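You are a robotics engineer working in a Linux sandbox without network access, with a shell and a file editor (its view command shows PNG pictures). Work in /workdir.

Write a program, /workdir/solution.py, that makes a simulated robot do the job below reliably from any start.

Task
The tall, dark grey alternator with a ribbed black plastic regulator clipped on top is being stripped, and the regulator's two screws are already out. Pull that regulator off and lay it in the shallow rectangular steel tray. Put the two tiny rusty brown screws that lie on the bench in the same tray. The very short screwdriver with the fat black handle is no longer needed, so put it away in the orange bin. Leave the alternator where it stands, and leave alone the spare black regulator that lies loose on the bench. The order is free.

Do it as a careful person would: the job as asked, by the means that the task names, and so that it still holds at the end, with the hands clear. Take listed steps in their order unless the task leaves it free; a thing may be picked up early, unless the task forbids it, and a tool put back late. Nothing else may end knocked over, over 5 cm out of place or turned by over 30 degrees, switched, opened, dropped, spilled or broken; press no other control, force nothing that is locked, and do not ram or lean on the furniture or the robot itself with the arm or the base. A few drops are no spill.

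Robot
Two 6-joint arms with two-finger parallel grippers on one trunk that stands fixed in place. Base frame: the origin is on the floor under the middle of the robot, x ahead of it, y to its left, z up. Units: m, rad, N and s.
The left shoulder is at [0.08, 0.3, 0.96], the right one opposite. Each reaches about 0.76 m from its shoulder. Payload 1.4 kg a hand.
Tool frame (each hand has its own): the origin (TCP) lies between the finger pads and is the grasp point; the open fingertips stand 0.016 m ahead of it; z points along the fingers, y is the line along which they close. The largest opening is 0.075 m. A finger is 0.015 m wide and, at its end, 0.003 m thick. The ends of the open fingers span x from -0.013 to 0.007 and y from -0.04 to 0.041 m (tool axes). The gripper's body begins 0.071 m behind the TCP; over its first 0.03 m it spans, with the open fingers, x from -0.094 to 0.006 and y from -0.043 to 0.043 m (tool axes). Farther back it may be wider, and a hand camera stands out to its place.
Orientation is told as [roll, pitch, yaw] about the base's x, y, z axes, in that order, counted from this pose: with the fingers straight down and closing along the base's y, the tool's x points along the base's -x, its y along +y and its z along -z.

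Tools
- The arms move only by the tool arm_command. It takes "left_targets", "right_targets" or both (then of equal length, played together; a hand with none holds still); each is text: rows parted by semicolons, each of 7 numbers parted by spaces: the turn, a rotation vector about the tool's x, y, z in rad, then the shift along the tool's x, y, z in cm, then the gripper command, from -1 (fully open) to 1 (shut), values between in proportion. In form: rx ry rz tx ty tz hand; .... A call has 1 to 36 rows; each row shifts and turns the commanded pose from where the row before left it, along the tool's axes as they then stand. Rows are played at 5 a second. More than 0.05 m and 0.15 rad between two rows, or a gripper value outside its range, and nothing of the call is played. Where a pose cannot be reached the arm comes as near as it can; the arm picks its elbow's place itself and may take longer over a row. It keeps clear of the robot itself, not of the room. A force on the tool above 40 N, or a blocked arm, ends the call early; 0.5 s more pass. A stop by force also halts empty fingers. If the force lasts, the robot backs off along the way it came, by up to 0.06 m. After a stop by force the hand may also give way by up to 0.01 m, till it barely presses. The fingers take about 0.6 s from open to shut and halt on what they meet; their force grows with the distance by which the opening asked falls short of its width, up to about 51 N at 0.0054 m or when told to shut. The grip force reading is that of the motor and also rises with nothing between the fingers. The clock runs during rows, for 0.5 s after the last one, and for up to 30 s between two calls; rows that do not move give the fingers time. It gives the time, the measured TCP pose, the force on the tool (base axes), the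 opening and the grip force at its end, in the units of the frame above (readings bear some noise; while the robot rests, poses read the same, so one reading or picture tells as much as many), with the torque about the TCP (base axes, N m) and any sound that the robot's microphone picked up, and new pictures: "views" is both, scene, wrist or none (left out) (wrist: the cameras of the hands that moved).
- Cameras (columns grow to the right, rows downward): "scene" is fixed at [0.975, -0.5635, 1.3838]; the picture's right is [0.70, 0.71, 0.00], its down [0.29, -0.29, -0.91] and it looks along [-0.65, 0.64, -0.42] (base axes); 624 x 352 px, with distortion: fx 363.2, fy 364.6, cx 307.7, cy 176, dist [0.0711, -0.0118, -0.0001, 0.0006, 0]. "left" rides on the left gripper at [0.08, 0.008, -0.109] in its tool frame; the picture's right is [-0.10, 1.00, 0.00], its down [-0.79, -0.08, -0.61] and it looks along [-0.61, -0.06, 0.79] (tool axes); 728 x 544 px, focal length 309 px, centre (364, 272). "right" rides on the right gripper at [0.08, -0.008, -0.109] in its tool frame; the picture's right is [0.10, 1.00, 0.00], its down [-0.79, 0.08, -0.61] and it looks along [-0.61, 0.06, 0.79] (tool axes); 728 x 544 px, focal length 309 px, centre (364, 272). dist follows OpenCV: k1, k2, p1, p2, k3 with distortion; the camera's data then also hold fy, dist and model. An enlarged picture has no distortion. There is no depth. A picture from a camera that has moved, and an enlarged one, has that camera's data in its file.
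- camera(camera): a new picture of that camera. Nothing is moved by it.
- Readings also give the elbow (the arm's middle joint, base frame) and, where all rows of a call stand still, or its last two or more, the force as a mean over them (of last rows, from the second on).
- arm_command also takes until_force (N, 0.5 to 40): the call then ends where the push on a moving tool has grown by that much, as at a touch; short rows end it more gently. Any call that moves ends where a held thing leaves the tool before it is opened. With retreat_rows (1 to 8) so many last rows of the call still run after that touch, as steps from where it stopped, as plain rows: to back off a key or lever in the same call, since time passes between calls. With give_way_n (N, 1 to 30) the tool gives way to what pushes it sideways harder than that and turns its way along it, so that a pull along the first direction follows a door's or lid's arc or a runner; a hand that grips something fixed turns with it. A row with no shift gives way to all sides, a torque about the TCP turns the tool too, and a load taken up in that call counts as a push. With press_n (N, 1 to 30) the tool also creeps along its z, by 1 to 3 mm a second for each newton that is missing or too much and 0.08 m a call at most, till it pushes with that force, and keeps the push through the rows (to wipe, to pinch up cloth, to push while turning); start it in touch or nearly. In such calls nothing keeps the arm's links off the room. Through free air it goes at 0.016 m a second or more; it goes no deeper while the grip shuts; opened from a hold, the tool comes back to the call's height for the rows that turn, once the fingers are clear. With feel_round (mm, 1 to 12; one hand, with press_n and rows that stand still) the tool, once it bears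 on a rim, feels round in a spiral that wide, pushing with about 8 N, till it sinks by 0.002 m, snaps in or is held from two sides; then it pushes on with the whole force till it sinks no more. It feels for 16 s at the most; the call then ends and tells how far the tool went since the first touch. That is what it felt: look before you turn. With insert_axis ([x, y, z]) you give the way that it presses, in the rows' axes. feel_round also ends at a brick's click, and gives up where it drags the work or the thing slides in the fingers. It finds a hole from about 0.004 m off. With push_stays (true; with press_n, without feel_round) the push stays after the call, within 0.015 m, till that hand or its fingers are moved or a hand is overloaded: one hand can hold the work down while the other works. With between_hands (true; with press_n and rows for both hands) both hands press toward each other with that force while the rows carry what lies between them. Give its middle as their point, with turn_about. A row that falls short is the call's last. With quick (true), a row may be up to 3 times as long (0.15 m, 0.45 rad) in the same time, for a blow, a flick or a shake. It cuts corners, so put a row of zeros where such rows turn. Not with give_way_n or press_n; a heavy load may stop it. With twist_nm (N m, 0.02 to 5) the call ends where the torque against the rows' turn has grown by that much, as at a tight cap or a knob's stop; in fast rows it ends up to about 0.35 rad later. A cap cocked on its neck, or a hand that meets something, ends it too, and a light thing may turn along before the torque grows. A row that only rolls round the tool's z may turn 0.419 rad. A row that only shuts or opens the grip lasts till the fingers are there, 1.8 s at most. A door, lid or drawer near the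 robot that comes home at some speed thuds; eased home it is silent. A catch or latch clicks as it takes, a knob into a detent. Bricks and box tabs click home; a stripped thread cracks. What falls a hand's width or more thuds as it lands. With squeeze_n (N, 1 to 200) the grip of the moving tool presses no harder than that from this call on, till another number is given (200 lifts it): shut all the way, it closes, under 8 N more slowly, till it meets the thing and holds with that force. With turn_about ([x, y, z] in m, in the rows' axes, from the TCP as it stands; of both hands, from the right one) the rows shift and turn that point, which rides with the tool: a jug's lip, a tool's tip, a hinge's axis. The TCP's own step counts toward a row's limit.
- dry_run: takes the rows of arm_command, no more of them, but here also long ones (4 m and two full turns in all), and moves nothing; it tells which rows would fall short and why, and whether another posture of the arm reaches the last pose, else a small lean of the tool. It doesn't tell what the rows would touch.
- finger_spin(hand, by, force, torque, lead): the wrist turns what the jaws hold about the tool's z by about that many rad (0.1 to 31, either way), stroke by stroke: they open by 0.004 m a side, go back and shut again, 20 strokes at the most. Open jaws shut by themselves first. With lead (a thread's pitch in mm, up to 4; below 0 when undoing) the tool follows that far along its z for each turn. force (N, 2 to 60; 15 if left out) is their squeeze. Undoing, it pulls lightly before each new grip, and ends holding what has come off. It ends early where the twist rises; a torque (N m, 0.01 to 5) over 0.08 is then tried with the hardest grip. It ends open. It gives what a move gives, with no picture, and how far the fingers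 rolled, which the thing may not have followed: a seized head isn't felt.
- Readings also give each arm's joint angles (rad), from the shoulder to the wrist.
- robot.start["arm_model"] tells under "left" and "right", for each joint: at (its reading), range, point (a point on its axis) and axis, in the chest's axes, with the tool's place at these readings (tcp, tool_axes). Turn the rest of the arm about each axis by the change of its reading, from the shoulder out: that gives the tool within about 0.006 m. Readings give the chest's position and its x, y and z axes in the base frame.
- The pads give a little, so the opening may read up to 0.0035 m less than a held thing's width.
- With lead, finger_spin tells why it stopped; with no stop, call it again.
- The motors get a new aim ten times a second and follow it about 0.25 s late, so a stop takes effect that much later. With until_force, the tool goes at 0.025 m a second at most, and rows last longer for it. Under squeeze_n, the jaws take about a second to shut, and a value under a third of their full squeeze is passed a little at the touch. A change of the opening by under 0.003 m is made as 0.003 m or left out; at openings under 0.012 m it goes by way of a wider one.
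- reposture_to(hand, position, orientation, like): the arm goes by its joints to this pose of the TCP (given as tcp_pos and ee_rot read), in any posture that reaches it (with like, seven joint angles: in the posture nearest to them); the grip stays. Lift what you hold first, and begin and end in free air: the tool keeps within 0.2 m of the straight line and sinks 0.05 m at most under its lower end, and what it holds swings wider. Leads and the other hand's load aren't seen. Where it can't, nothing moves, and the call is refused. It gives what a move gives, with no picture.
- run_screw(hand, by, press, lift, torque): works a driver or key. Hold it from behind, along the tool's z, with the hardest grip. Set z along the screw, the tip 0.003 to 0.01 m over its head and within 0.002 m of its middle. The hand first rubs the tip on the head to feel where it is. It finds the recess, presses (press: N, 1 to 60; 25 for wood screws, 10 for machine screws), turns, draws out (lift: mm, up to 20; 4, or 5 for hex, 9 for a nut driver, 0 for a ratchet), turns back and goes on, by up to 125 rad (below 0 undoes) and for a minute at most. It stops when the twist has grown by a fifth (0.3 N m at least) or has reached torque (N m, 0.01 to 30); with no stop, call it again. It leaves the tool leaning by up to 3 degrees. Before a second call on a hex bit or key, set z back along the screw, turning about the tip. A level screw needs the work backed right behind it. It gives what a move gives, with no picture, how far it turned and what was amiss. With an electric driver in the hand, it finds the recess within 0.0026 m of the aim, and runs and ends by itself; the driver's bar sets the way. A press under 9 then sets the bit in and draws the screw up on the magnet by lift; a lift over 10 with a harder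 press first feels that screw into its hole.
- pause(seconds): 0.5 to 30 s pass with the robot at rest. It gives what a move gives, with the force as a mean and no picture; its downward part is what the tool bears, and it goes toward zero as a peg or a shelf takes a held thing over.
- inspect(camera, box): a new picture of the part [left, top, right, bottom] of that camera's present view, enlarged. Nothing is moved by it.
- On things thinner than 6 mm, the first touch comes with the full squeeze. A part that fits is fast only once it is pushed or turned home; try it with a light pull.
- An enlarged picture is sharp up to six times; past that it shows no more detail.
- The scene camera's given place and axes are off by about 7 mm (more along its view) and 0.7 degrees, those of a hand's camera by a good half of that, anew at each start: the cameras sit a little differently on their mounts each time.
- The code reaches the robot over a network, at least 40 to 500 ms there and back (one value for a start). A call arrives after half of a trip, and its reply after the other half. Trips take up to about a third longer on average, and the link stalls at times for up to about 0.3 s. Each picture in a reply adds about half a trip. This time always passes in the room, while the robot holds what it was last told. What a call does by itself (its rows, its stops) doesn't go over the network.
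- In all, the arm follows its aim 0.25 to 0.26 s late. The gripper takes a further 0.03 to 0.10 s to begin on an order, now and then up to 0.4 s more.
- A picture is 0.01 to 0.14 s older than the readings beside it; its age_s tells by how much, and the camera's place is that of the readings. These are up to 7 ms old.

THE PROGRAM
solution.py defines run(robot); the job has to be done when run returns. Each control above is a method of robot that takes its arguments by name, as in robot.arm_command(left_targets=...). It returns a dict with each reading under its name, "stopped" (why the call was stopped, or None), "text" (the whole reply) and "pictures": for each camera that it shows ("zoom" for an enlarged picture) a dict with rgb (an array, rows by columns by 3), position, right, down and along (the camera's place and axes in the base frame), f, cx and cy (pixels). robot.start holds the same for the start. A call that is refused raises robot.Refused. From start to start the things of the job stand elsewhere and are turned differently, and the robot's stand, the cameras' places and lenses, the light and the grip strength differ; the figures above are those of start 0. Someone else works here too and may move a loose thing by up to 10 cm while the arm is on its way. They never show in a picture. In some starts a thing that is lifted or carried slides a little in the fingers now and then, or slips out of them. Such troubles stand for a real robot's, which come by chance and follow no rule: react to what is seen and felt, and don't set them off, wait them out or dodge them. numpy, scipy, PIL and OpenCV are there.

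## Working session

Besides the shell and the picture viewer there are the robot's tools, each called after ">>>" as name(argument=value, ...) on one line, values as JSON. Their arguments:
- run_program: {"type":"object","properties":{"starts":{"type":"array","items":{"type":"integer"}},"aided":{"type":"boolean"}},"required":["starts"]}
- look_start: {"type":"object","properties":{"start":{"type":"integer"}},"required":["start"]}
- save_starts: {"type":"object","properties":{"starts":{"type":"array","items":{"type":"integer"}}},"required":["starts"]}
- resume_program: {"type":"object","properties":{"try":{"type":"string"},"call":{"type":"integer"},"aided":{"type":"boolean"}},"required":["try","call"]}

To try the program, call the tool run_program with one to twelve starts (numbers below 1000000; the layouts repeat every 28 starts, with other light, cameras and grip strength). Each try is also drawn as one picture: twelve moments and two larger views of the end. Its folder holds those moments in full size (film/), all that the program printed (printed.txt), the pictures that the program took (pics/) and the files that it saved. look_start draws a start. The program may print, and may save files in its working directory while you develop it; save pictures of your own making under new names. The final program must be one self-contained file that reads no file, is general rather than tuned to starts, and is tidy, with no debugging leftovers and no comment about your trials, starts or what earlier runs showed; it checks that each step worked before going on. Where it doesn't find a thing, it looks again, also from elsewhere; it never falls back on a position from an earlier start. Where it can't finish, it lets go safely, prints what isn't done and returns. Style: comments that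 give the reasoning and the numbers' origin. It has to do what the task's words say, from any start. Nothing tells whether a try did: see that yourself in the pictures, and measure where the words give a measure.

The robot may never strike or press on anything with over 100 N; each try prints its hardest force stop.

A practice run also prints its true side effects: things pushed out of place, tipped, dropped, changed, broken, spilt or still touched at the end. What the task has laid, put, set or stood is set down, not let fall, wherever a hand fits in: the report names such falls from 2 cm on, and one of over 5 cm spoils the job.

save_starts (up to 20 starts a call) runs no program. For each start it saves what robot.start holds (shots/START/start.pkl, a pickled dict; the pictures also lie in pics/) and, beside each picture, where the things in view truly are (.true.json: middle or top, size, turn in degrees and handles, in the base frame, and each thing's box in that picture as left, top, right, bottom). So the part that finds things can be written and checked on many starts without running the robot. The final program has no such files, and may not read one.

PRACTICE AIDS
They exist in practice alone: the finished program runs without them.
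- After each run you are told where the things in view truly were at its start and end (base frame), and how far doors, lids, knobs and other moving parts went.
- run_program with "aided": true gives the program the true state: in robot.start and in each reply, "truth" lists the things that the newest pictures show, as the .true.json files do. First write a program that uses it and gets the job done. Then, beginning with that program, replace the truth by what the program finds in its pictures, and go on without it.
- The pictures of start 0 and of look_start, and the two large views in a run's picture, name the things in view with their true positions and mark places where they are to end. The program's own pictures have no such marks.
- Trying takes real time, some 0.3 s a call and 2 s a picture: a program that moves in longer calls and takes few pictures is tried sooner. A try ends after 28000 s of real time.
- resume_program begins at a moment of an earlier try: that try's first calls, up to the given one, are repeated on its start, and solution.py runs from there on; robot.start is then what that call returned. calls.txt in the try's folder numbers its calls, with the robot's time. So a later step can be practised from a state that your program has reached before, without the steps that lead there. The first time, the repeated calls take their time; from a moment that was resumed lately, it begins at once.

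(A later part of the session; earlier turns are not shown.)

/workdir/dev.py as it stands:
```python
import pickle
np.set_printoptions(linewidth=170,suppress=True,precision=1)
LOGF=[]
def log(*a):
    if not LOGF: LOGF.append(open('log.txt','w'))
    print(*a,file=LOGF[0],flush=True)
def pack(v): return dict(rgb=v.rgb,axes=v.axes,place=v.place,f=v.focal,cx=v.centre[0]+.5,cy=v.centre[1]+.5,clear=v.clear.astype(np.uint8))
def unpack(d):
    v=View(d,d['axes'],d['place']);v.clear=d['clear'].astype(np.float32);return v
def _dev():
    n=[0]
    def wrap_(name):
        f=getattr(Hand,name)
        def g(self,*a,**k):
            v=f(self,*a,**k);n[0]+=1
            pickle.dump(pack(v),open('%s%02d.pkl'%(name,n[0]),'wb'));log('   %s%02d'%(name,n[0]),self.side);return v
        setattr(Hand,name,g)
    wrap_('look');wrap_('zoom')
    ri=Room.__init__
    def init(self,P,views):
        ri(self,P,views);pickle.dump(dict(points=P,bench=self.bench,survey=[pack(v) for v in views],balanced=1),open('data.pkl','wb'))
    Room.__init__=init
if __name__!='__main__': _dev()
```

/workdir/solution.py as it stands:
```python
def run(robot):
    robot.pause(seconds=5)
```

View /workdir/v/a.png

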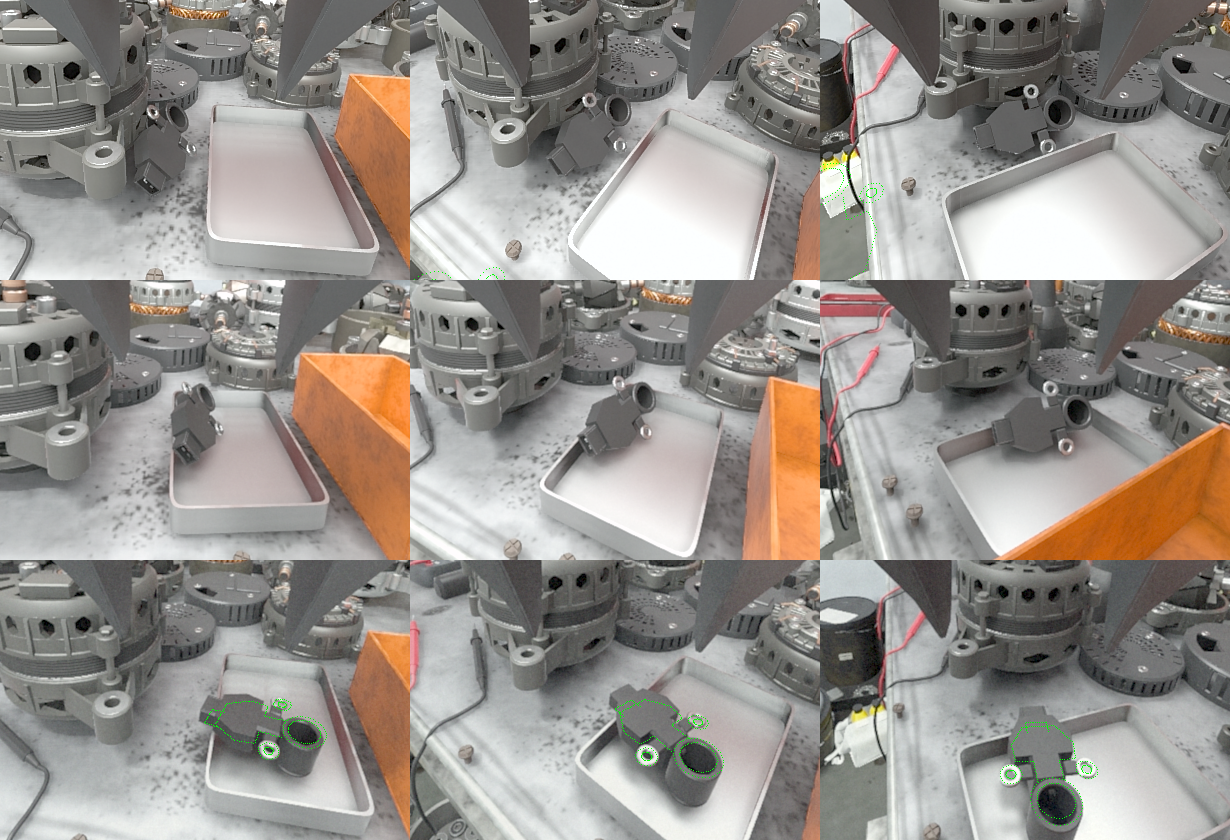

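```bash
cd /workdir; cat /tmp/bash_jobs.1000/afd746822a97/stdout; cat /tmp/bash_jobs.1000/afd746822a97/stderr | tail; cat /tmp/bash_jobs.1000/afd746822a97/rc; ps aux | grep python | head; wc -l src/*; cat build.sh
```

```text
src/g_things.py:379:class UpturnedRegulator(FallenRegulator):
src/g_things.py:400:REGULATOR, UPTURNED, FALLEN = LOOSE = Regulator(), UpturnedRegulator(), FallenRegulator()
  stance right (array([415.8, -53.8, 886. ,  34.7,  20. ,   0. ]), 'room 8.5')
  stance right (array([415.8, -53.8, 886. ,  34.7,  20. ,   0. ]), 'room 8.5')
  stance right (array([ 458.6, -145.1,  889. ,    0.5,   20. ,    0. ]), 'room 14.0')
None
time 0.8
  stance right (array([ 396. , -167.4,  886. ,   91.3,   15. ,    0. ]), 'room 13.1')
  stance right (array([ 396. , -167.4,  886. ,   91.3,   15. ,    0. ]), 'room 13.1')
  stance right (array([ 457.7, -113.1,  889. ,    0.5,   15. ,    0. ]), 'room 11.0')
None
time 0.7
  stance right None
  stance left (array([414.1, -48. , 891.3,   0. ,  32. ,   0. ]), 'room 10.0')
  stance right (array([407.8, -48. , 890. ,   0. ,  30. ,   0. ]), 'room 12.6')
  stance right (array([407.8, -48. , 890. ,   0. ,  30. ,   0. ]), 'room 12.6')
  stance right (array([ 470.4, -252.9,  900.9,    0.5,   15. ,    0. ]), 'room 8.6')
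None
time 108.8
  stance right (array([ 486.6,   30. , 1014.4,   12.5,   46. ,    0. ]), 'room 130.8')
  stance right (array([ 486.6,   30. , 1014.4,   12.5,   46. ,    0. ]), 'room 130.8')
  stance right (array([ 510.2, -128.7,  893. ,    0.5,   46. ,    0. ]), 'room 12.1')
None
time 4.4
agent     5871  0.0  0.0   4320  2688 ?        S    14:01   0:00 grep python
  163 src/a_geometry.py
   87 src/b_views.py
  190 src/c_hand.py
   98 src/d_calibration.py
   23 src/e_survey.py
   54 src/f_charts.py
  400 src/g_things.py
  159 src/h_room.py
  430 src/i_job.py
 1604 total
#!/bin/sh
# dev build: src + dev helpers + extra files
cat src/*.py dev.py "$@" > solution.py
```

```bash
cd /workdir; cat src/a_*.py src/b_*.py src/c_*.py
```

```text
import copy
import functools
import heapq
import itertools

import cv2
import numpy as np
from scipy.optimize import least_squares
from scipy.sparse import coo_matrix
from scipy.sparse.csgraph import connected_components
from scipy.spatial.transform import Rotation

MM = 0.001
DEG = np.pi / 180
UP = np.array([0.0, 0.0, 1.0])
FINGERS_DOWN = np.diag([-1.0, 1.0, -1.0])  # the tool's axes at roll = pitch = yaw = 0


class Trouble(Exception):
    """A step did not work; the text says what was seen or felt."""


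# ---------------------------------------------------------------- geometry

def turn(vector):
    return cv2.Rodrigues(np.asarray(vector, float))[0]


def turn_vector(matrix):
    return Rotation.from_matrix(matrix).as_rotvec()


def nearest_rotation(columns):
    return Rotation.from_matrix(np.array(columns, float).T).as_matrix()


def unit(vectors):
    return vectors / (np.linalg.norm(vectors, axis=-1, keepdims=True) + 1e-12)


def distance(a, b):
    return float(np.linalg.norm(np.subtract(a, b)))


def wrap(angle, period=2 * np.pi):
    return (angle + period / 2) % period - period / 2


def posed(point, yaw=0.0, pitch=0.0, roll=0.0):
    """A pose: a thing is pitched nose up, rolled about the level line ahead, and then yawed."""
    return np.array([*point[:3], yaw, pitch, roll], float)


def tool_axes(stance):
    """A stance is the pose of the fingertips' middle. Its angles are called heading, lean and
    tilt: the fingers lean from straight down toward the heading, and close across it."""
    return turn([0, 0, stance[3]]) @ turn([stance[5], 0, 0]) @ turn([0, -stance[4], 0]) @ FINGERS_DOWN


def raised(stance, height):
    return stance + posed(height * UP)


def backed_off(stance, way):
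    return stance - posed(way * tool_axes(stance)[:, 2])


def placed(points, poses):
    """Points (n, 3) of a thing at each pose of (..., 6): gives (..., n, 3)."""
    poses = np.asarray(poses, float)[..., None, :]
    xyz = list(np.asarray(points, float).reshape(-1, 3).T)
    for angle, i, j in ((poses[..., 4], 0, 2), (poses[..., 5], 1, 2), (poses[..., 3], 0, 1)):
        if angle.any():
            c, s = np.cos(angle), np.sin(angle)
            xyz[i], xyz[j] = c * xyz[i] - s * xyz[j], s * xyz[i] + c * xyz[j]
    return np.stack(np.broadcast_arrays(*xyz), -1) + poses[..., :3]


def turned(points, poses):
    return placed(points, np.multiply(poses, (0, 0, 0, 1, 1, 1)))


def in_frame(points, pose):
    """The reverse of placed, for one level pose."""
    return (np.asarray(points) - pose[:3]) @ turn([0, 0, pose[3]])


def moved_along(pose, before, now):
    """The pose or stance that is to a thing's new pose what this one was to its old pose."""
    point = now[:3] + turn([0, 0, now[3]]) @ in_frame(pose[:3], before)
    return posed(point, pose[3] + now[3] - before[3], *pose[4:])


def grid(*axes):
    return np.array(list(itertools.product(*axes)), float)


def wedge(first, last):
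    """Corners of a block between two level rectangles, each (x from, to, y from, to, z)."""
    return np.array([grid(end[:2], end[2:4], end[4:]) for end in (first, last)]).reshape(8, 3)


def filled(corners, spacing):
    """Points all over a wedge's faces."""
    block = corners.reshape(2, 2, 2, 3)
    lengths = [np.linalg.norm(np.diff(block, axis=i), axis=-1).max() for i in range(3)]
    shares = grid(*[np.linspace(0, 1, 2 + int(length / spacing)) for length in lengths])
    u, v, w = (np.c_[1 - s, s] for s in shares[(shares % 1 == 0).any(1)].T)
    return np.einsum("ni,nj,nk,ijkc->nc", u, v, w, block)


def climb(score, start, steps, rounds=4):
    """Pattern search for the top of score, which rates many candidates at once."""
    best = np.array(start, float)
    moves = np.unique(grid(*[(-s, 0, s) for s in steps]), axis=0)
    for _ in range(rounds):
        for _ in range(6):
            rating = score(best + moves)
            move = moves[rating.argmax()]
            best = best + move
            if not move.any():
                break
        moves = moves / 2
    return best, float(rating.max())


class Kinematics:
    """An arm's joint chain as robot.start describes it."""

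    def __init__(self, model, chest):
        self.joints = [i for i, (low, high) in enumerate(model["range"]) if high > low]
        self.home = np.array(model["at"])[self.joints]
        self.limits = np.array(model["range"])[self.joints]
        self.points = np.array(model["point"])[self.joints] + chest
        self.axes = unit(np.array(model["axis"])[self.joints])
        self.tcp = np.array(model["tcp"]) + chest
        self.tool = nearest_rotation(model["tool_axes"])
        self.shoulder = self.points[0]

    def forward(self, angles):
        """The TCP, the tool's axes, and a point and the axis of each joint."""
        axes, shift, pivots, spins = np.eye(3), np.zeros(3), [], []
        for point, axis, change in zip(self.points, self.axes, angles - self.home):
            pivots.append(axes @ point + shift)
            spins.append(axes @ axis)
            axes = axes @ turn(axis * change)
            shift = pivots[-1] - axes @ point
        return axes @ self.tcp + shift, axes @ self.tool, np.array(pivots), np.array(spins)

    def inverse(self, position, axes, angles, zeros=0):
        """Joint angles for a pose by damped Newton steps, or None if it is out of reach."""
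        lever = 0.2  # about the hand's length: weighs radians against metres
        for _ in range(30):
            tcp, tool, pivots, spins = self.forward(angles)
            miss = np.r_[position - tcp, lever * turn_vector(axes @ tool.T)]
            if np.linalg.norm(miss) < 0.1 * MM:
                return angles
            jacobian = np.c_[np.cross(spins, tcp - pivots), lever * spins].T
            step = jacobian.T @ np.linalg.solve(jacobian @ jacobian.T + 2e-5 * np.eye(6), miss)
            step *= min(1, 0.4 / np.abs(step).max())
            angles = np.clip(angles + step - zeros, *(self.limits + [0.03, -0.03]).T) + zeros
        return None


# ---------------------------------------------------------------- pictures

def edge_field(grey, blur):
    """Edge direction as a doubled-angle vector of length 0..1, so light-to-dark and dark-to-light
    count alike and clutter averages to zero. On the logarithm, black parts show their edges too."""
    smooth = cv2.GaussianBlur(np.log(grey + 25), (0, 0), blur)
    gx, gy = (cv2.Sobel(smooth, cv2.CV_32F, *d) * blur / 8 for d in ((1, 0), (0, 1)))
    size = np.hypot(gx, gy) + 1e-6
    weight = 1 / (size * (size + 0.06))  # half weight at a step of about 15 %
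    return np.dstack([(gx * gx - gy * gy) * weight, 2 * gx * gy * weight])


def sample(image, pixels):
    flat = pixels.reshape(-1, 1, 2).astype(np.float32)
    parts = [cv2.remap(image, flat[i:i + 30000], None, cv2.INTER_LINEAR)  # remap's size limit
             for i in range(0, len(flat), 30000)]
    return np.concatenate(parts).reshape(pixels.shape[:-1] + image.shape[2:])


class View:
    """A hand camera's picture and where it was taken from."""

    def __init__(self, picture, axes, place, balance=1.0):
        self.rgb = np.clip(picture["rgb"][..., :3] * balance + 0.5, 0, 255).astype(np.uint8)
        self.grey = self.rgb.mean(2, dtype=np.float32)
        self.axes, self.place, self.focal = axes, place, picture["f"]
        self.centre = np.array([picture["cx"], picture["cy"]]) - 0.5  # pixel i spans i..i+1
        self.clear = np.ones(self.grey.shape, np.float32)
        self.fields = {}

    def covered(self, points, margin):
        """1 where a convex block in front of the camera shows; margin: 1 widens, 0 narrows it."""
        outline = cv2.convexHull(np.clip(self.pixels(points), -9999, 9999).astype(np.int32))
        mask = cv2.fillConvexPoly(np.zeros_like(self.clear), outline, 1)
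        return cv2.polylines(mask, [outline], True, margin, 9)

    def through(self, window, grey):
        """The same view, but with another picture and only what shows through this window."""
        part = copy.copy(self)
        part.rgb, part.grey, part.fields = np.dstack([grey] * 3), grey, {}
        part.clear = self.clear * self.covered(window, 0)
        return part

    def pixels(self, points):
        local = (points - self.place) @ self.axes
        return local[..., :2] / np.maximum(local[..., 2:], 0.01) * self.focal + self.centre

    def rays(self, pixels):
        flat = (np.asarray(pixels, float) - self.centre) / self.focal
        return unit(np.concatenate([flat, np.ones_like(flat[..., :1])], -1) @ self.axes.T)

    def sees(self, points):
        return sample(self.clear, self.pixels(points))

    def field(self, blur):
        if blur not in self.fields:
            self.fields[blur] = edge_field(self.grey, blur) * self.clear[..., None]
        return self.fields[blur]

    def edge_match(self, points, tangents, blur):
        """For each model point: 1 on a strong edge that runs its way, -1 on one across it."""
        pixels = self.pixels(points)
        du, dv = np.moveaxis(unit(self.pixels(points + 0.1 * MM * tangents) - pixels), -1, 0)
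        field = sample(self.field(blur), pixels)
        return field[..., 0] * (dv * dv - du * du) - field[..., 1] * 2 * du * dv


class Outline:
    """Edges of a model as evenly spaced points with their directions."""

    def __init__(self, lines, spacing):
        points, tangents = [], []
        for line in map(np.array, lines):
            for a, b in zip(line[:-1], line[1:]):
                count = max(1, round(distance(a, b) / spacing))
                points += [a + (b - a) * (i + 0.5) / count for i in range(count)]
                tangents += [unit(b - a)] * count
        self.points, self.tangents = np.array(points), np.array(tangents)

    def match(self, views, poses, blur):
        """Mean edge match of the model at each pose, over the points that the views see."""
        points, tangents = placed(self.points, poses), turned(self.tangents, poses)
        total = sum(v.edge_match(points, tangents, blur).sum(-1) for v in views)
        seen = sum(v.sees(points).sum(-1) for v in views)
        return total / np.maximum(seen, 0.7 * len(self.points))


# ---------------------------------------------------------------- hands

# What the motors cannot read, as hand pictures showed it: the links sag by so many rad per metre
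# of the hand's lever, and trail the motors by a little play.
SAG = np.array([0, 0.029, 0.004, 0.047, 0.013, 0.021])
PLAY = np.array([0.14, 0.04, 0.02, 0, 0.09, 0.04]) * DEG
WIDEST = 0.075
# The fingertips' middle, and the edges of an open finger that its camera sees (tool axes).
TIP = np.array([0.002, 0, 0.016])
FINGER_EDGES = [
    [(7, 38.2, 14.7), (7, 39.3, 14.7), (7, 41.4, 5), (7, 43.4, -8), (7, 47.5, -20),
     (7, 54.1, -35), (7, 60.2, -50)],
    [(-3, 37.5, 16), (-8, 36.9, 8), (-12.9, 36.5, 0), (-20.4, 36.3, -12), (-28.4, 36.4, -25)]]


def gripper_blocks(opening):
    """In tool axes: the fingers, which thicken ever faster, and the body behind them, as the task
    and the pictures give them."""
    half = opening / 2 / MM
    sections = [(back, 7, half, half + thick, z)
                for back, thick, z in ((-3, 3, 16), (-32, 11, -20), (-60, 27, -56))]
    fingers = [wedge(*pair) * [1, side, 1] for pair in zip(sections, sections[1:]) for side in (1, -1)]
    wide = max(43, half + 29)
    body = wedge((-80, 7, -wide, wide, -56), (-94, 7, -wide, wide, -71))
    case = wedge((-94, 7, -wide, wide, -71), (-94, 7, -wide, wide, -105))
    return [part * MM for part in (*fingers, body, case)]


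def gripper_points(opening):
    """The whole hand from its fingertips, with the wrist and the camera on its stalk."""
    blocks = gripper_blocks(opening) + [
        wedge((-80, 15, -45, 45, -105), (-60, 30, -45, 45, -200)) * MM,
        wedge((7, 92, -22, 22, -98), (7, 102, -22, 22, -135)) * MM]
    return np.concatenate([filled(part, 0.007 if part[:, 2].max() > -0.05 else 0.015)
                           for part in blocks]) - TIP


class Reading:
    """One arm's readings at one moment."""

    def __init__(self, reply, side, chain, before=None):
        self.position = np.array(reply[side + "_tcp_pos"], float)
        self.axes = Rotation.from_euler("xyz", reply[side + "_ee_rot"]).as_matrix() @ FINGERS_DOWN
        self.opening = reply[side + "_opening"]
        self.force = np.array(reply[side + "_ft_force"], float)
        # The pose reads steadier than the joints do, so the angles are refined from it.
        told = np.array(reply[side + "_joint angles"], float)[chain.joints]
        refined = chain.inverse(self.position, self.axes, told)
        self.angles = told if refined is None else refined
        self.slack = np.zeros(6) if before is None else np.clip(
            before.slack - (self.angles - before.angles), -PLAY, PLAY)


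class Hand:
    """An arm with its gripper and camera. Poses are true ones, as far as it is calibrated."""

    def __init__(self, robot, side):
        self.robot, self.side = robot, side
        self.chain = Kinematics(robot.start["arm_model"][side], robot.start["chest position"])
        self.errors = np.zeros(12)  # joint zeros, the arm's foot, the camera's turn on its mount
        self.mount_shift = np.zeros(3)
        self.balance = np.ones(3)  # takes the camera's colour cast out
        self.reading = Reading(robot.start, side, self.chain)
        self.aim = self.reading.position, self.reading.axes
        self.grip = 1 - 2 * min(self.reading.opening / WIDEST, 1)
        self.home = self.load = None

    def bend(self, angles):
        tcp, _, pivots, spins = self.chain.forward(angles)
        weight_at = (tcp + 2 * pivots[4]) / 3
        return self.errors[:6] + SAG * (np.cross(weight_at - pivots, -UP) * spins).sum(1)

    def true_pose(self, reading):
        read = self.chain.forward(reading.angles)
        true = self.chain.forward(reading.angles + self.bend(reading.angles) + reading.slack)
        return (reading.position + true[0] - read[0] + self.errors[6:9],
                true[1] @ read[1].T @ reading.axes)

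    @property
    def stance(self):
        position, axes = self.true_pose(self.reading)
        heading, tilt, nod = Rotation.from_matrix(axes @ FINGERS_DOWN).as_euler("ZXY")
        return posed(position + axes @ TIP, heading, -nod, tilt)

    def camera_pose(self, picture, reading):
        """The mount's turn is taken about the fingertips, since the camera sees where they are."""
        position, axes = self.true_pose(reading)
        given_axes, given_place = self.given_mount(picture, reading)
        twist = turn(self.errors[9:])
        place = TIP + twist @ (given_place + self.mount_shift - TIP)
        return axes @ twist @ given_axes, position + axes @ place

    @staticmethod
    def given_mount(picture, reading):
        axes = nearest_rotation([picture["right"], picture["down"], picture["along"]])
        return reading.axes.T @ axes, reading.axes.T @ (picture["position"] - reading.position)

    def view(self, picture, reading):
        view = View(picture, *self.camera_pose(picture, reading), self.balance)
        position, axes = self.true_pose(reading)
        for corners in gripper_blocks(reading.opening):
            view.clear *= 1 - view.covered(position + corners @ axes.T, 1)
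        return view

    def find_fingers(self, shots):
        """Shift the camera on its mount till the open fingers' model lies on their edges, which
        are the only ones to stay put from picture to picture."""
        lines = [np.array(line) * MM * [1, side, 1] for line in FINGER_EDGES for side in (1, -1)]
        fingers = Outline(lines, 1.5 * MM)
        views = [View(picture, *self.given_mount(picture, reading)) for picture, reading in shots]
        span = np.arange(-12, 12.1, 1.5) * MM  # three times the stated error of the mount
        trials = grid(span, span, span, [0], [0], [0])
        best = trials[fingers.match(views[:3], trials, 2).argmax()]
        best, rating = climb(lambda p: fingers.match(views, p, 1), best, posed([0.8 * MM] * 3))
        self.mount_shift = -best[:3]
        return rating

    def motor_pose(self, stance):
        """The pose as the motors would read it with the hand truly in this stance, if in reach."""
        axes = tool_axes(stance)
        angles = self.chain.inverse(stance[:3] - axes @ TIP - self.errors[6:9], axes,
                                    self.reading.angles, self.errors[:6])
        return None if angles is None else self.chain.forward(angles - self.bend(angles))[:2]

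    def reaches(self, stance):
        """With room to spare, as the arm gives up a little before it is fully stretched."""
        outward = unit(backed_off(stance, 0.2)[:3] - self.chain.shoulder)
        return self.motor_pose(stance + posed(0.015 * outward)) is not None

    def send(self, position, axes, speed, rest=0, **options):
        """Play straight rows from the commanded pose to this one; returns the reply."""
        (start, now), rows = self.aim, []
        spin = turn_vector(now.T @ axes)
        count = int(np.ceil(max(distance(position, start) / (0.2 * speed),
                                np.linalg.norm(spin) / 0.1, 1)))
        count = min(count, 36 - rest)
        for _ in range(count):
            rows.append([*spin / count, *100 * now.T @ (position - start) / count, self.grip])
            now = now @ turn(spin / count)
        rows += [[0] * 6 + [self.grip]] * rest
        text = "; ".join(" ".join(f"{value:.5f}" for value in row) for row in rows)
        reply = self.robot.arm_command(**{self.side + "_targets": text, "views": "none", **options})
        self.reading = Reading(reply, self.side, self.chain, self.reading)
        self.aim = position, axes
        log("STOPPED", reply["stopped"], reply["clock"]) if reply["stopped"] else None
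        # A stop or a row out of reach leaves the command where the arm got to.
        if reply["stopped"] or distance(position, self.reading.position) > 0.02:
            self.aim = self.reading.position, self.reading.axes
        return reply

    def move(self, stance, speed=0.12, **options):
        target = self.motor_pose(stance)
        if target is None:
            raise Trouble(f"the {self.side} arm does not reach {np.round(stance[:3], 3)}")
        return self.send(*target, speed, **options)

    def creep(self, stance, tolerance=MM):
        """Friction leaves the arm up to 5 mm off: command it further by what is missing. The arm
        is as stiff as 1 N a mm, so with the command 9 mm ahead at most, it meets things gently."""
        still = 0
        for _ in range(8):
            before = self.stance[:3]
            miss = stance[:3] - before
            log('   creep', miss * 1e3, (self.aim[0] - self.reading.position) * 1e3, self.reading.force)
            if np.abs(miss).max() < tolerance or still == 2:
                break
            lead = np.clip(self.aim[0] + 0.9 * miss - self.reading.position, -0.009, 0.009)
            self.send(self.reading.position + lead, self.aim[1], 0.025)
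            still = still + 1 if distance(before, self.stance[:3]) < 0.3 * MM else 0
        return stance[:3] - self.stance[:3]

    def set_opening(self, opening, **options):
        self.grip = 1 - 2 * opening / WIDEST
        self.send(*self.aim, 0.02, rest=3, **options)

    def look(self):
        picture = self.robot.camera(camera=self.side)["pictures"][self.side]
        return self.view(picture, self.reading)

    def zoom(self, view, point, radius):
        """An enlarged picture of what lies round a point that the last view shows."""
        middle = view.pixels(np.asarray(point, float))
        size = np.array(view.grey.shape[::-1])
        half = np.clip(view.focal * radius / distance(point, view.place), 50, 250) * size / size[1]
        middle = np.clip(middle, half, size - half)
        box = [int(edge) for edge in np.r_[middle - half, middle + half]]
        picture = self.robot.inspect(camera=self.side, box=box)["pictures"]["zoom"]
        return self.view(picture, self.reading)
```

```bash
cd /workdir; kill -- -$(cat /tmp/bash_jobs.1000/afd746822a97/pid); ./build.sh; cat src/d_*.py src/e_*.py src/f_*.py
```

```text
# ---------------------------------------------------------------- calibration

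def features(view):
    """Camera rays to a picture's distinctive spots, and how each spot looks."""
    mask = cv2.erode(view.clear.astype(np.uint8), np.ones((15, 15), np.uint8))
    sift = cv2.SIFT_create(2500, contrastThreshold=0.02)
    keys, looks = sift.detectAndCompute(view.grey.astype(np.uint8), mask)
    pixels = np.array([key.pt for key in keys]) - 0.25  # SIFT's doubled picture shifts them
    return view.rays(pixels) @ view.axes, np.sqrt(looks / looks.sum(1, keepdims=True))


def shared_spots(first, second, focal):
    """Index pairs of the spots that look alike in two pictures and fit one camera motion."""
    likeness = first[1] @ second[1].T
    rows = np.arange(len(likeness))
    two = np.argpartition(-likeness, 1, axis=1)[:, :2]
    gaps = np.sqrt(np.maximum(2 - 2 * likeness[rows[:, None], two], 0))
    sure = (gaps[:, 0] < 0.75 * gaps[:, 1]) & (likeness.argmax(0)[two[:, 0]] == rows)
    pairs = np.c_[rows, two[:, 0]][sure]
    if len(pairs) >= 20:
        a, b = first[0][pairs[:, 0]], second[0][pairs[:, 1]]
        _, fits = cv2.findEssentialMat(a[:, :2] / a[:, 2:], b[:, :2] / b[:, 2:], np.eye(3),
                                       cv2.RANSAC, 0.999, 1 / focal)
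        if fits is not None and fits.sum() >= 16:
            return pairs[fits.ravel() > 0]
    return pairs[:0]


def sightings(views):
    """Every sighting of a spot that several pictures show: picture, camera ray, spot's number."""
    spots = [features(view) for view in views]
    counts = [len(rays) for rays, _ in spots]
    first = np.r_[0, np.cumsum(counts)]
    links = np.concatenate([shared_spots(spots[i], spots[j], views[i].focal) + first[[i, j]]
                            for i, j in itertools.combinations(range(len(views)), 2)
                            if distance(views[i].place, views[j].place) < 0.35])
    graph = coo_matrix((np.ones(len(links)), links.T), shape=(first[-1],) * 2)
    spot = connected_components(graph, directed=False)[1]
    return np.repeat(np.arange(len(views)), counts), np.concatenate([s[0] for s in spots]), spot


def meeting_points(places, rays, spot):
    """For each spot, the point nearest to all its rays."""
    across = np.eye(3) - rays[:, :, None] * rays[:, None, :]
    terms = np.concatenate([across, across @ places[:, :, None]], 2).reshape(-1, 12)
    sums = np.stack([np.bincount(spot, term) for term in terms.T], 1).reshape(-1, 3, 4)
    return np.linalg.solve(sums[..., :3] + 1e-9 * np.eye(3), sums[..., 3:])[..., 0]


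def on_bench(points, band):
    """The bench is the height at which most stains and other spots within reach lie."""
    near = (np.linalg.norm(points[:, :2], axis=1) < 0.85) & (np.abs(points[:, 2] - 0.8) < 0.25)
    heights = points[near, 2]
    crowd = (np.abs(heights[:, None] - heights) < band).sum(1)
    return near & (np.abs(points[:, 2] - heights[crowd.argmax()]) < 1.5 * band)


def calibrate(hands, shots):
    """Find both arms' errors from pictures of the bench, and return the spots that lie on it.

    The readings are degrees off, but in a way that a few constants explain. These are chosen so
    that all rays to a spot meet. shots: (hand, picture, reading)."""
    views = [hand.view(picture, reading) for hand, picture, reading in shots]
    all_shot, all_rays, all_spot = sightings(views)
    # The errors' usual sizes; the wrist's pitch carries most of the stated 2 to 6 degrees.
    usual = np.tile(np.r_[np.array([1, 1, 1, 4, 1, 1]) * DEG, [0.015] * 3, [0.3 * DEG] * 3], 2)

    def reconstruct(errors, chosen):
        for hand, part in zip(hands, np.split(errors * usual, 2)):
            hand.errors = part
        axes, places = map(np.array, zip(*[h.camera_pose(p, r) for h, p, r in shots]))
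        shot, spot = all_shot[chosen], np.unique(all_spot[chosen], return_inverse=True)[1]
        rays = (axes[shot] @ all_rays[chosen][:, :, None])[..., 0]
        points = meeting_points(places[shot], rays, spot)
        return points, (unit(points[spot] - places[shot]) - rays) * views[0].focal, rays, spot

    def residuals(errors, chosen, tolerance):
        misfit = reconstruct(errors, chosen)[1].ravel() / tolerance
        # Pictures cannot tell where both arms stand as a whole; on the whole the TCPs read true.
        drift = np.mean([hand.true_pose(r)[0] - r.position for hand, _, r in shots], 0)
        return np.r_[np.sign(misfit) * np.sqrt(np.log1p(misfit ** 2)), 5 * errors, drift / MM]

    errors, several = np.zeros(24), np.flatnonzero(np.bincount(all_spot)[all_spot] > 1)
    for tolerance in (8, 2, 0.7, 0.7):  # pixels; wrong matches count ever less
        points, misses, rays, spot = reconstruct(errors, several)
        mean_ray = np.stack([np.bincount(spot, r) / np.bincount(spot) for r in rays.T], 1)
        wide = np.linalg.norm(mean_ray, axis=1) < np.cos(3.5 * DEG)  # else its depth is vague
        wrong = np.bincount(spot, np.linalg.norm(misses, axis=1) > 4 * tolerance) > 0
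        good = wide & ~wrong
        if good.sum() < 150:
            raise Trouble("the hand cameras' pictures have too little in common to calibrate on")
        chosen = several[good[spot]]
        errors = least_squares(residuals, errors, args=(chosen, tolerance), max_nfev=6).x
    points, misses, _, _ = reconstruct(errors, chosen)
    log('calibrated', len(points), '%.2f' % np.median(np.linalg.norm(misses, axis=1)))
    return points[on_bench(points, MM)]


# ---------------------------------------------------------------- survey

# Fingertip poses of the right hand (x, y, height over the shoulder, heading, lean) from which its
# camera covers the bench within reach; the left one's are mirrored. They differ in every joint,
# which the calibration needs, and stay above the alternator's top.
SURVEY = [(0.35, -0.30, 0.11, 0, 22), (0.44, -0.22, 0.11, -10, 32), (0.35, -0.17, 0.10, 15, 18),
          (0.46, -0.10, 0.11, 20, 36), (0.35, -0.08, 0.10, 50, 22), (0.41, -0.02, 0.11, 20, 36),
          (0.30, 0.00, 0.10, 30, 24)]


def survey(hand):
    """Pictures from all survey poses; the hand ends where it began them."""
    mirror = 1 if hand.side == "right" else -1
    shots = []
    for x, y, rise, heading, lean in SURVEY + SURVEY[:1]:
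        stance = posed((x, y * mirror, hand.chain.points[1, 2] + rise), heading * mirror * DEG, lean * DEG)
        last = len(shots) == len(SURVEY)
        reply = hand.move(stance, rest=1, views="none" if last else "wrist")
        if not last:
            shots.append((reply["pictures"][hand.side], hand.reading))
    return shots



# ---------------------------------------------------------------- charts

class Chart:
    """A level rectangle of the room as a picture: rows go along x, columns along y."""

    def __init__(self, low, high, step):
        self.step = step
        self.xy = np.stack(np.meshgrid(np.arange(low[0], high[0], step),
                                       np.arange(low[1], high[1], step), indexing="ij"), -1)

    def colours(self, views, z):
        """What each view shows of this level, and where it shows it: what lies at this very height
        comes out at the same place in all of them."""
        points, colours, seen = np.dstack([self.xy, np.full(self.xy.shape[:2], z)]), [], []
        for view in views:
            offsets = points - view.place
            near = (offsets @ view.axes[:, 2] > 0.03) & (np.linalg.norm(offsets, axis=-1) < 0.46)
            blur = max(0.3, 0.4 * self.step * view.focal / 0.25)  # against aliasing
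            colours.append(sample(cv2.GaussianBlur(view.rgb, (0, 0), blur), view.pixels(points)))
            seen.append((view.sees(points) > 0.5) & near)
        return np.array(colours, np.float32), np.array(seen)

    def edges(self, views, z):
        """The views' mean edge field at this level; edges at other heights wash out."""
        colours, seen = self.colours(views, z)
        seen = np.array([cv2.erode(s.astype(np.float32), np.ones((5, 5))) for s in seen])[..., None]
        fields = np.array([edge_field(colour.mean(2), 0.7) for colour in colours])
        return cv2.GaussianBlur((fields * seen).sum(0) / (seen.sum(0) + 0.5), (0, 0), 0.7)

    def correlate(self, image, points, weights):
        """The weighted sum of the image over a pattern of points, laid at every place."""
        cells = np.round(points[:, :2] / self.step).astype(int)
        reach = np.abs(cells).max()
        kernel = np.zeros((2 * reach + 1,) * 2, np.float32)
        np.add.at(kernel, tuple(cells.T + reach), weights)
        return cv2.filter2D(np.ascontiguousarray(image, np.float32), -1, kernel,
                            borderType=cv2.BORDER_CONSTANT)

    def peaks(self, rating, count, apart):
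        """Row and column of the highest places that are the best within this distance."""
        window = np.ones((2 * round(apart / self.step) + 1,) * 2)
        cells = np.argwhere((rating == cv2.dilate(rating, window)) & (rating > 0))
        return cells[np.argsort(-rating[tuple(cells.T)])[:count]]

    def best_poses(self, rate, poses, count):
        """The best few of these poses, shifted to any place; rate(pose) rates all its shifts."""
        rating, best = np.zeros(self.xy.shape[:2]), np.zeros(self.xy.shape[:2], int)
        for index, pose in enumerate(poses):
            new = rate(pose)
            best[new > rating] = index
            rating = np.maximum(rating, new)
        return [np.r_[self.xy[i, j], poses[best[i, j], 2:]] for i, j in self.peaks(rating, count, 0.01)]
```

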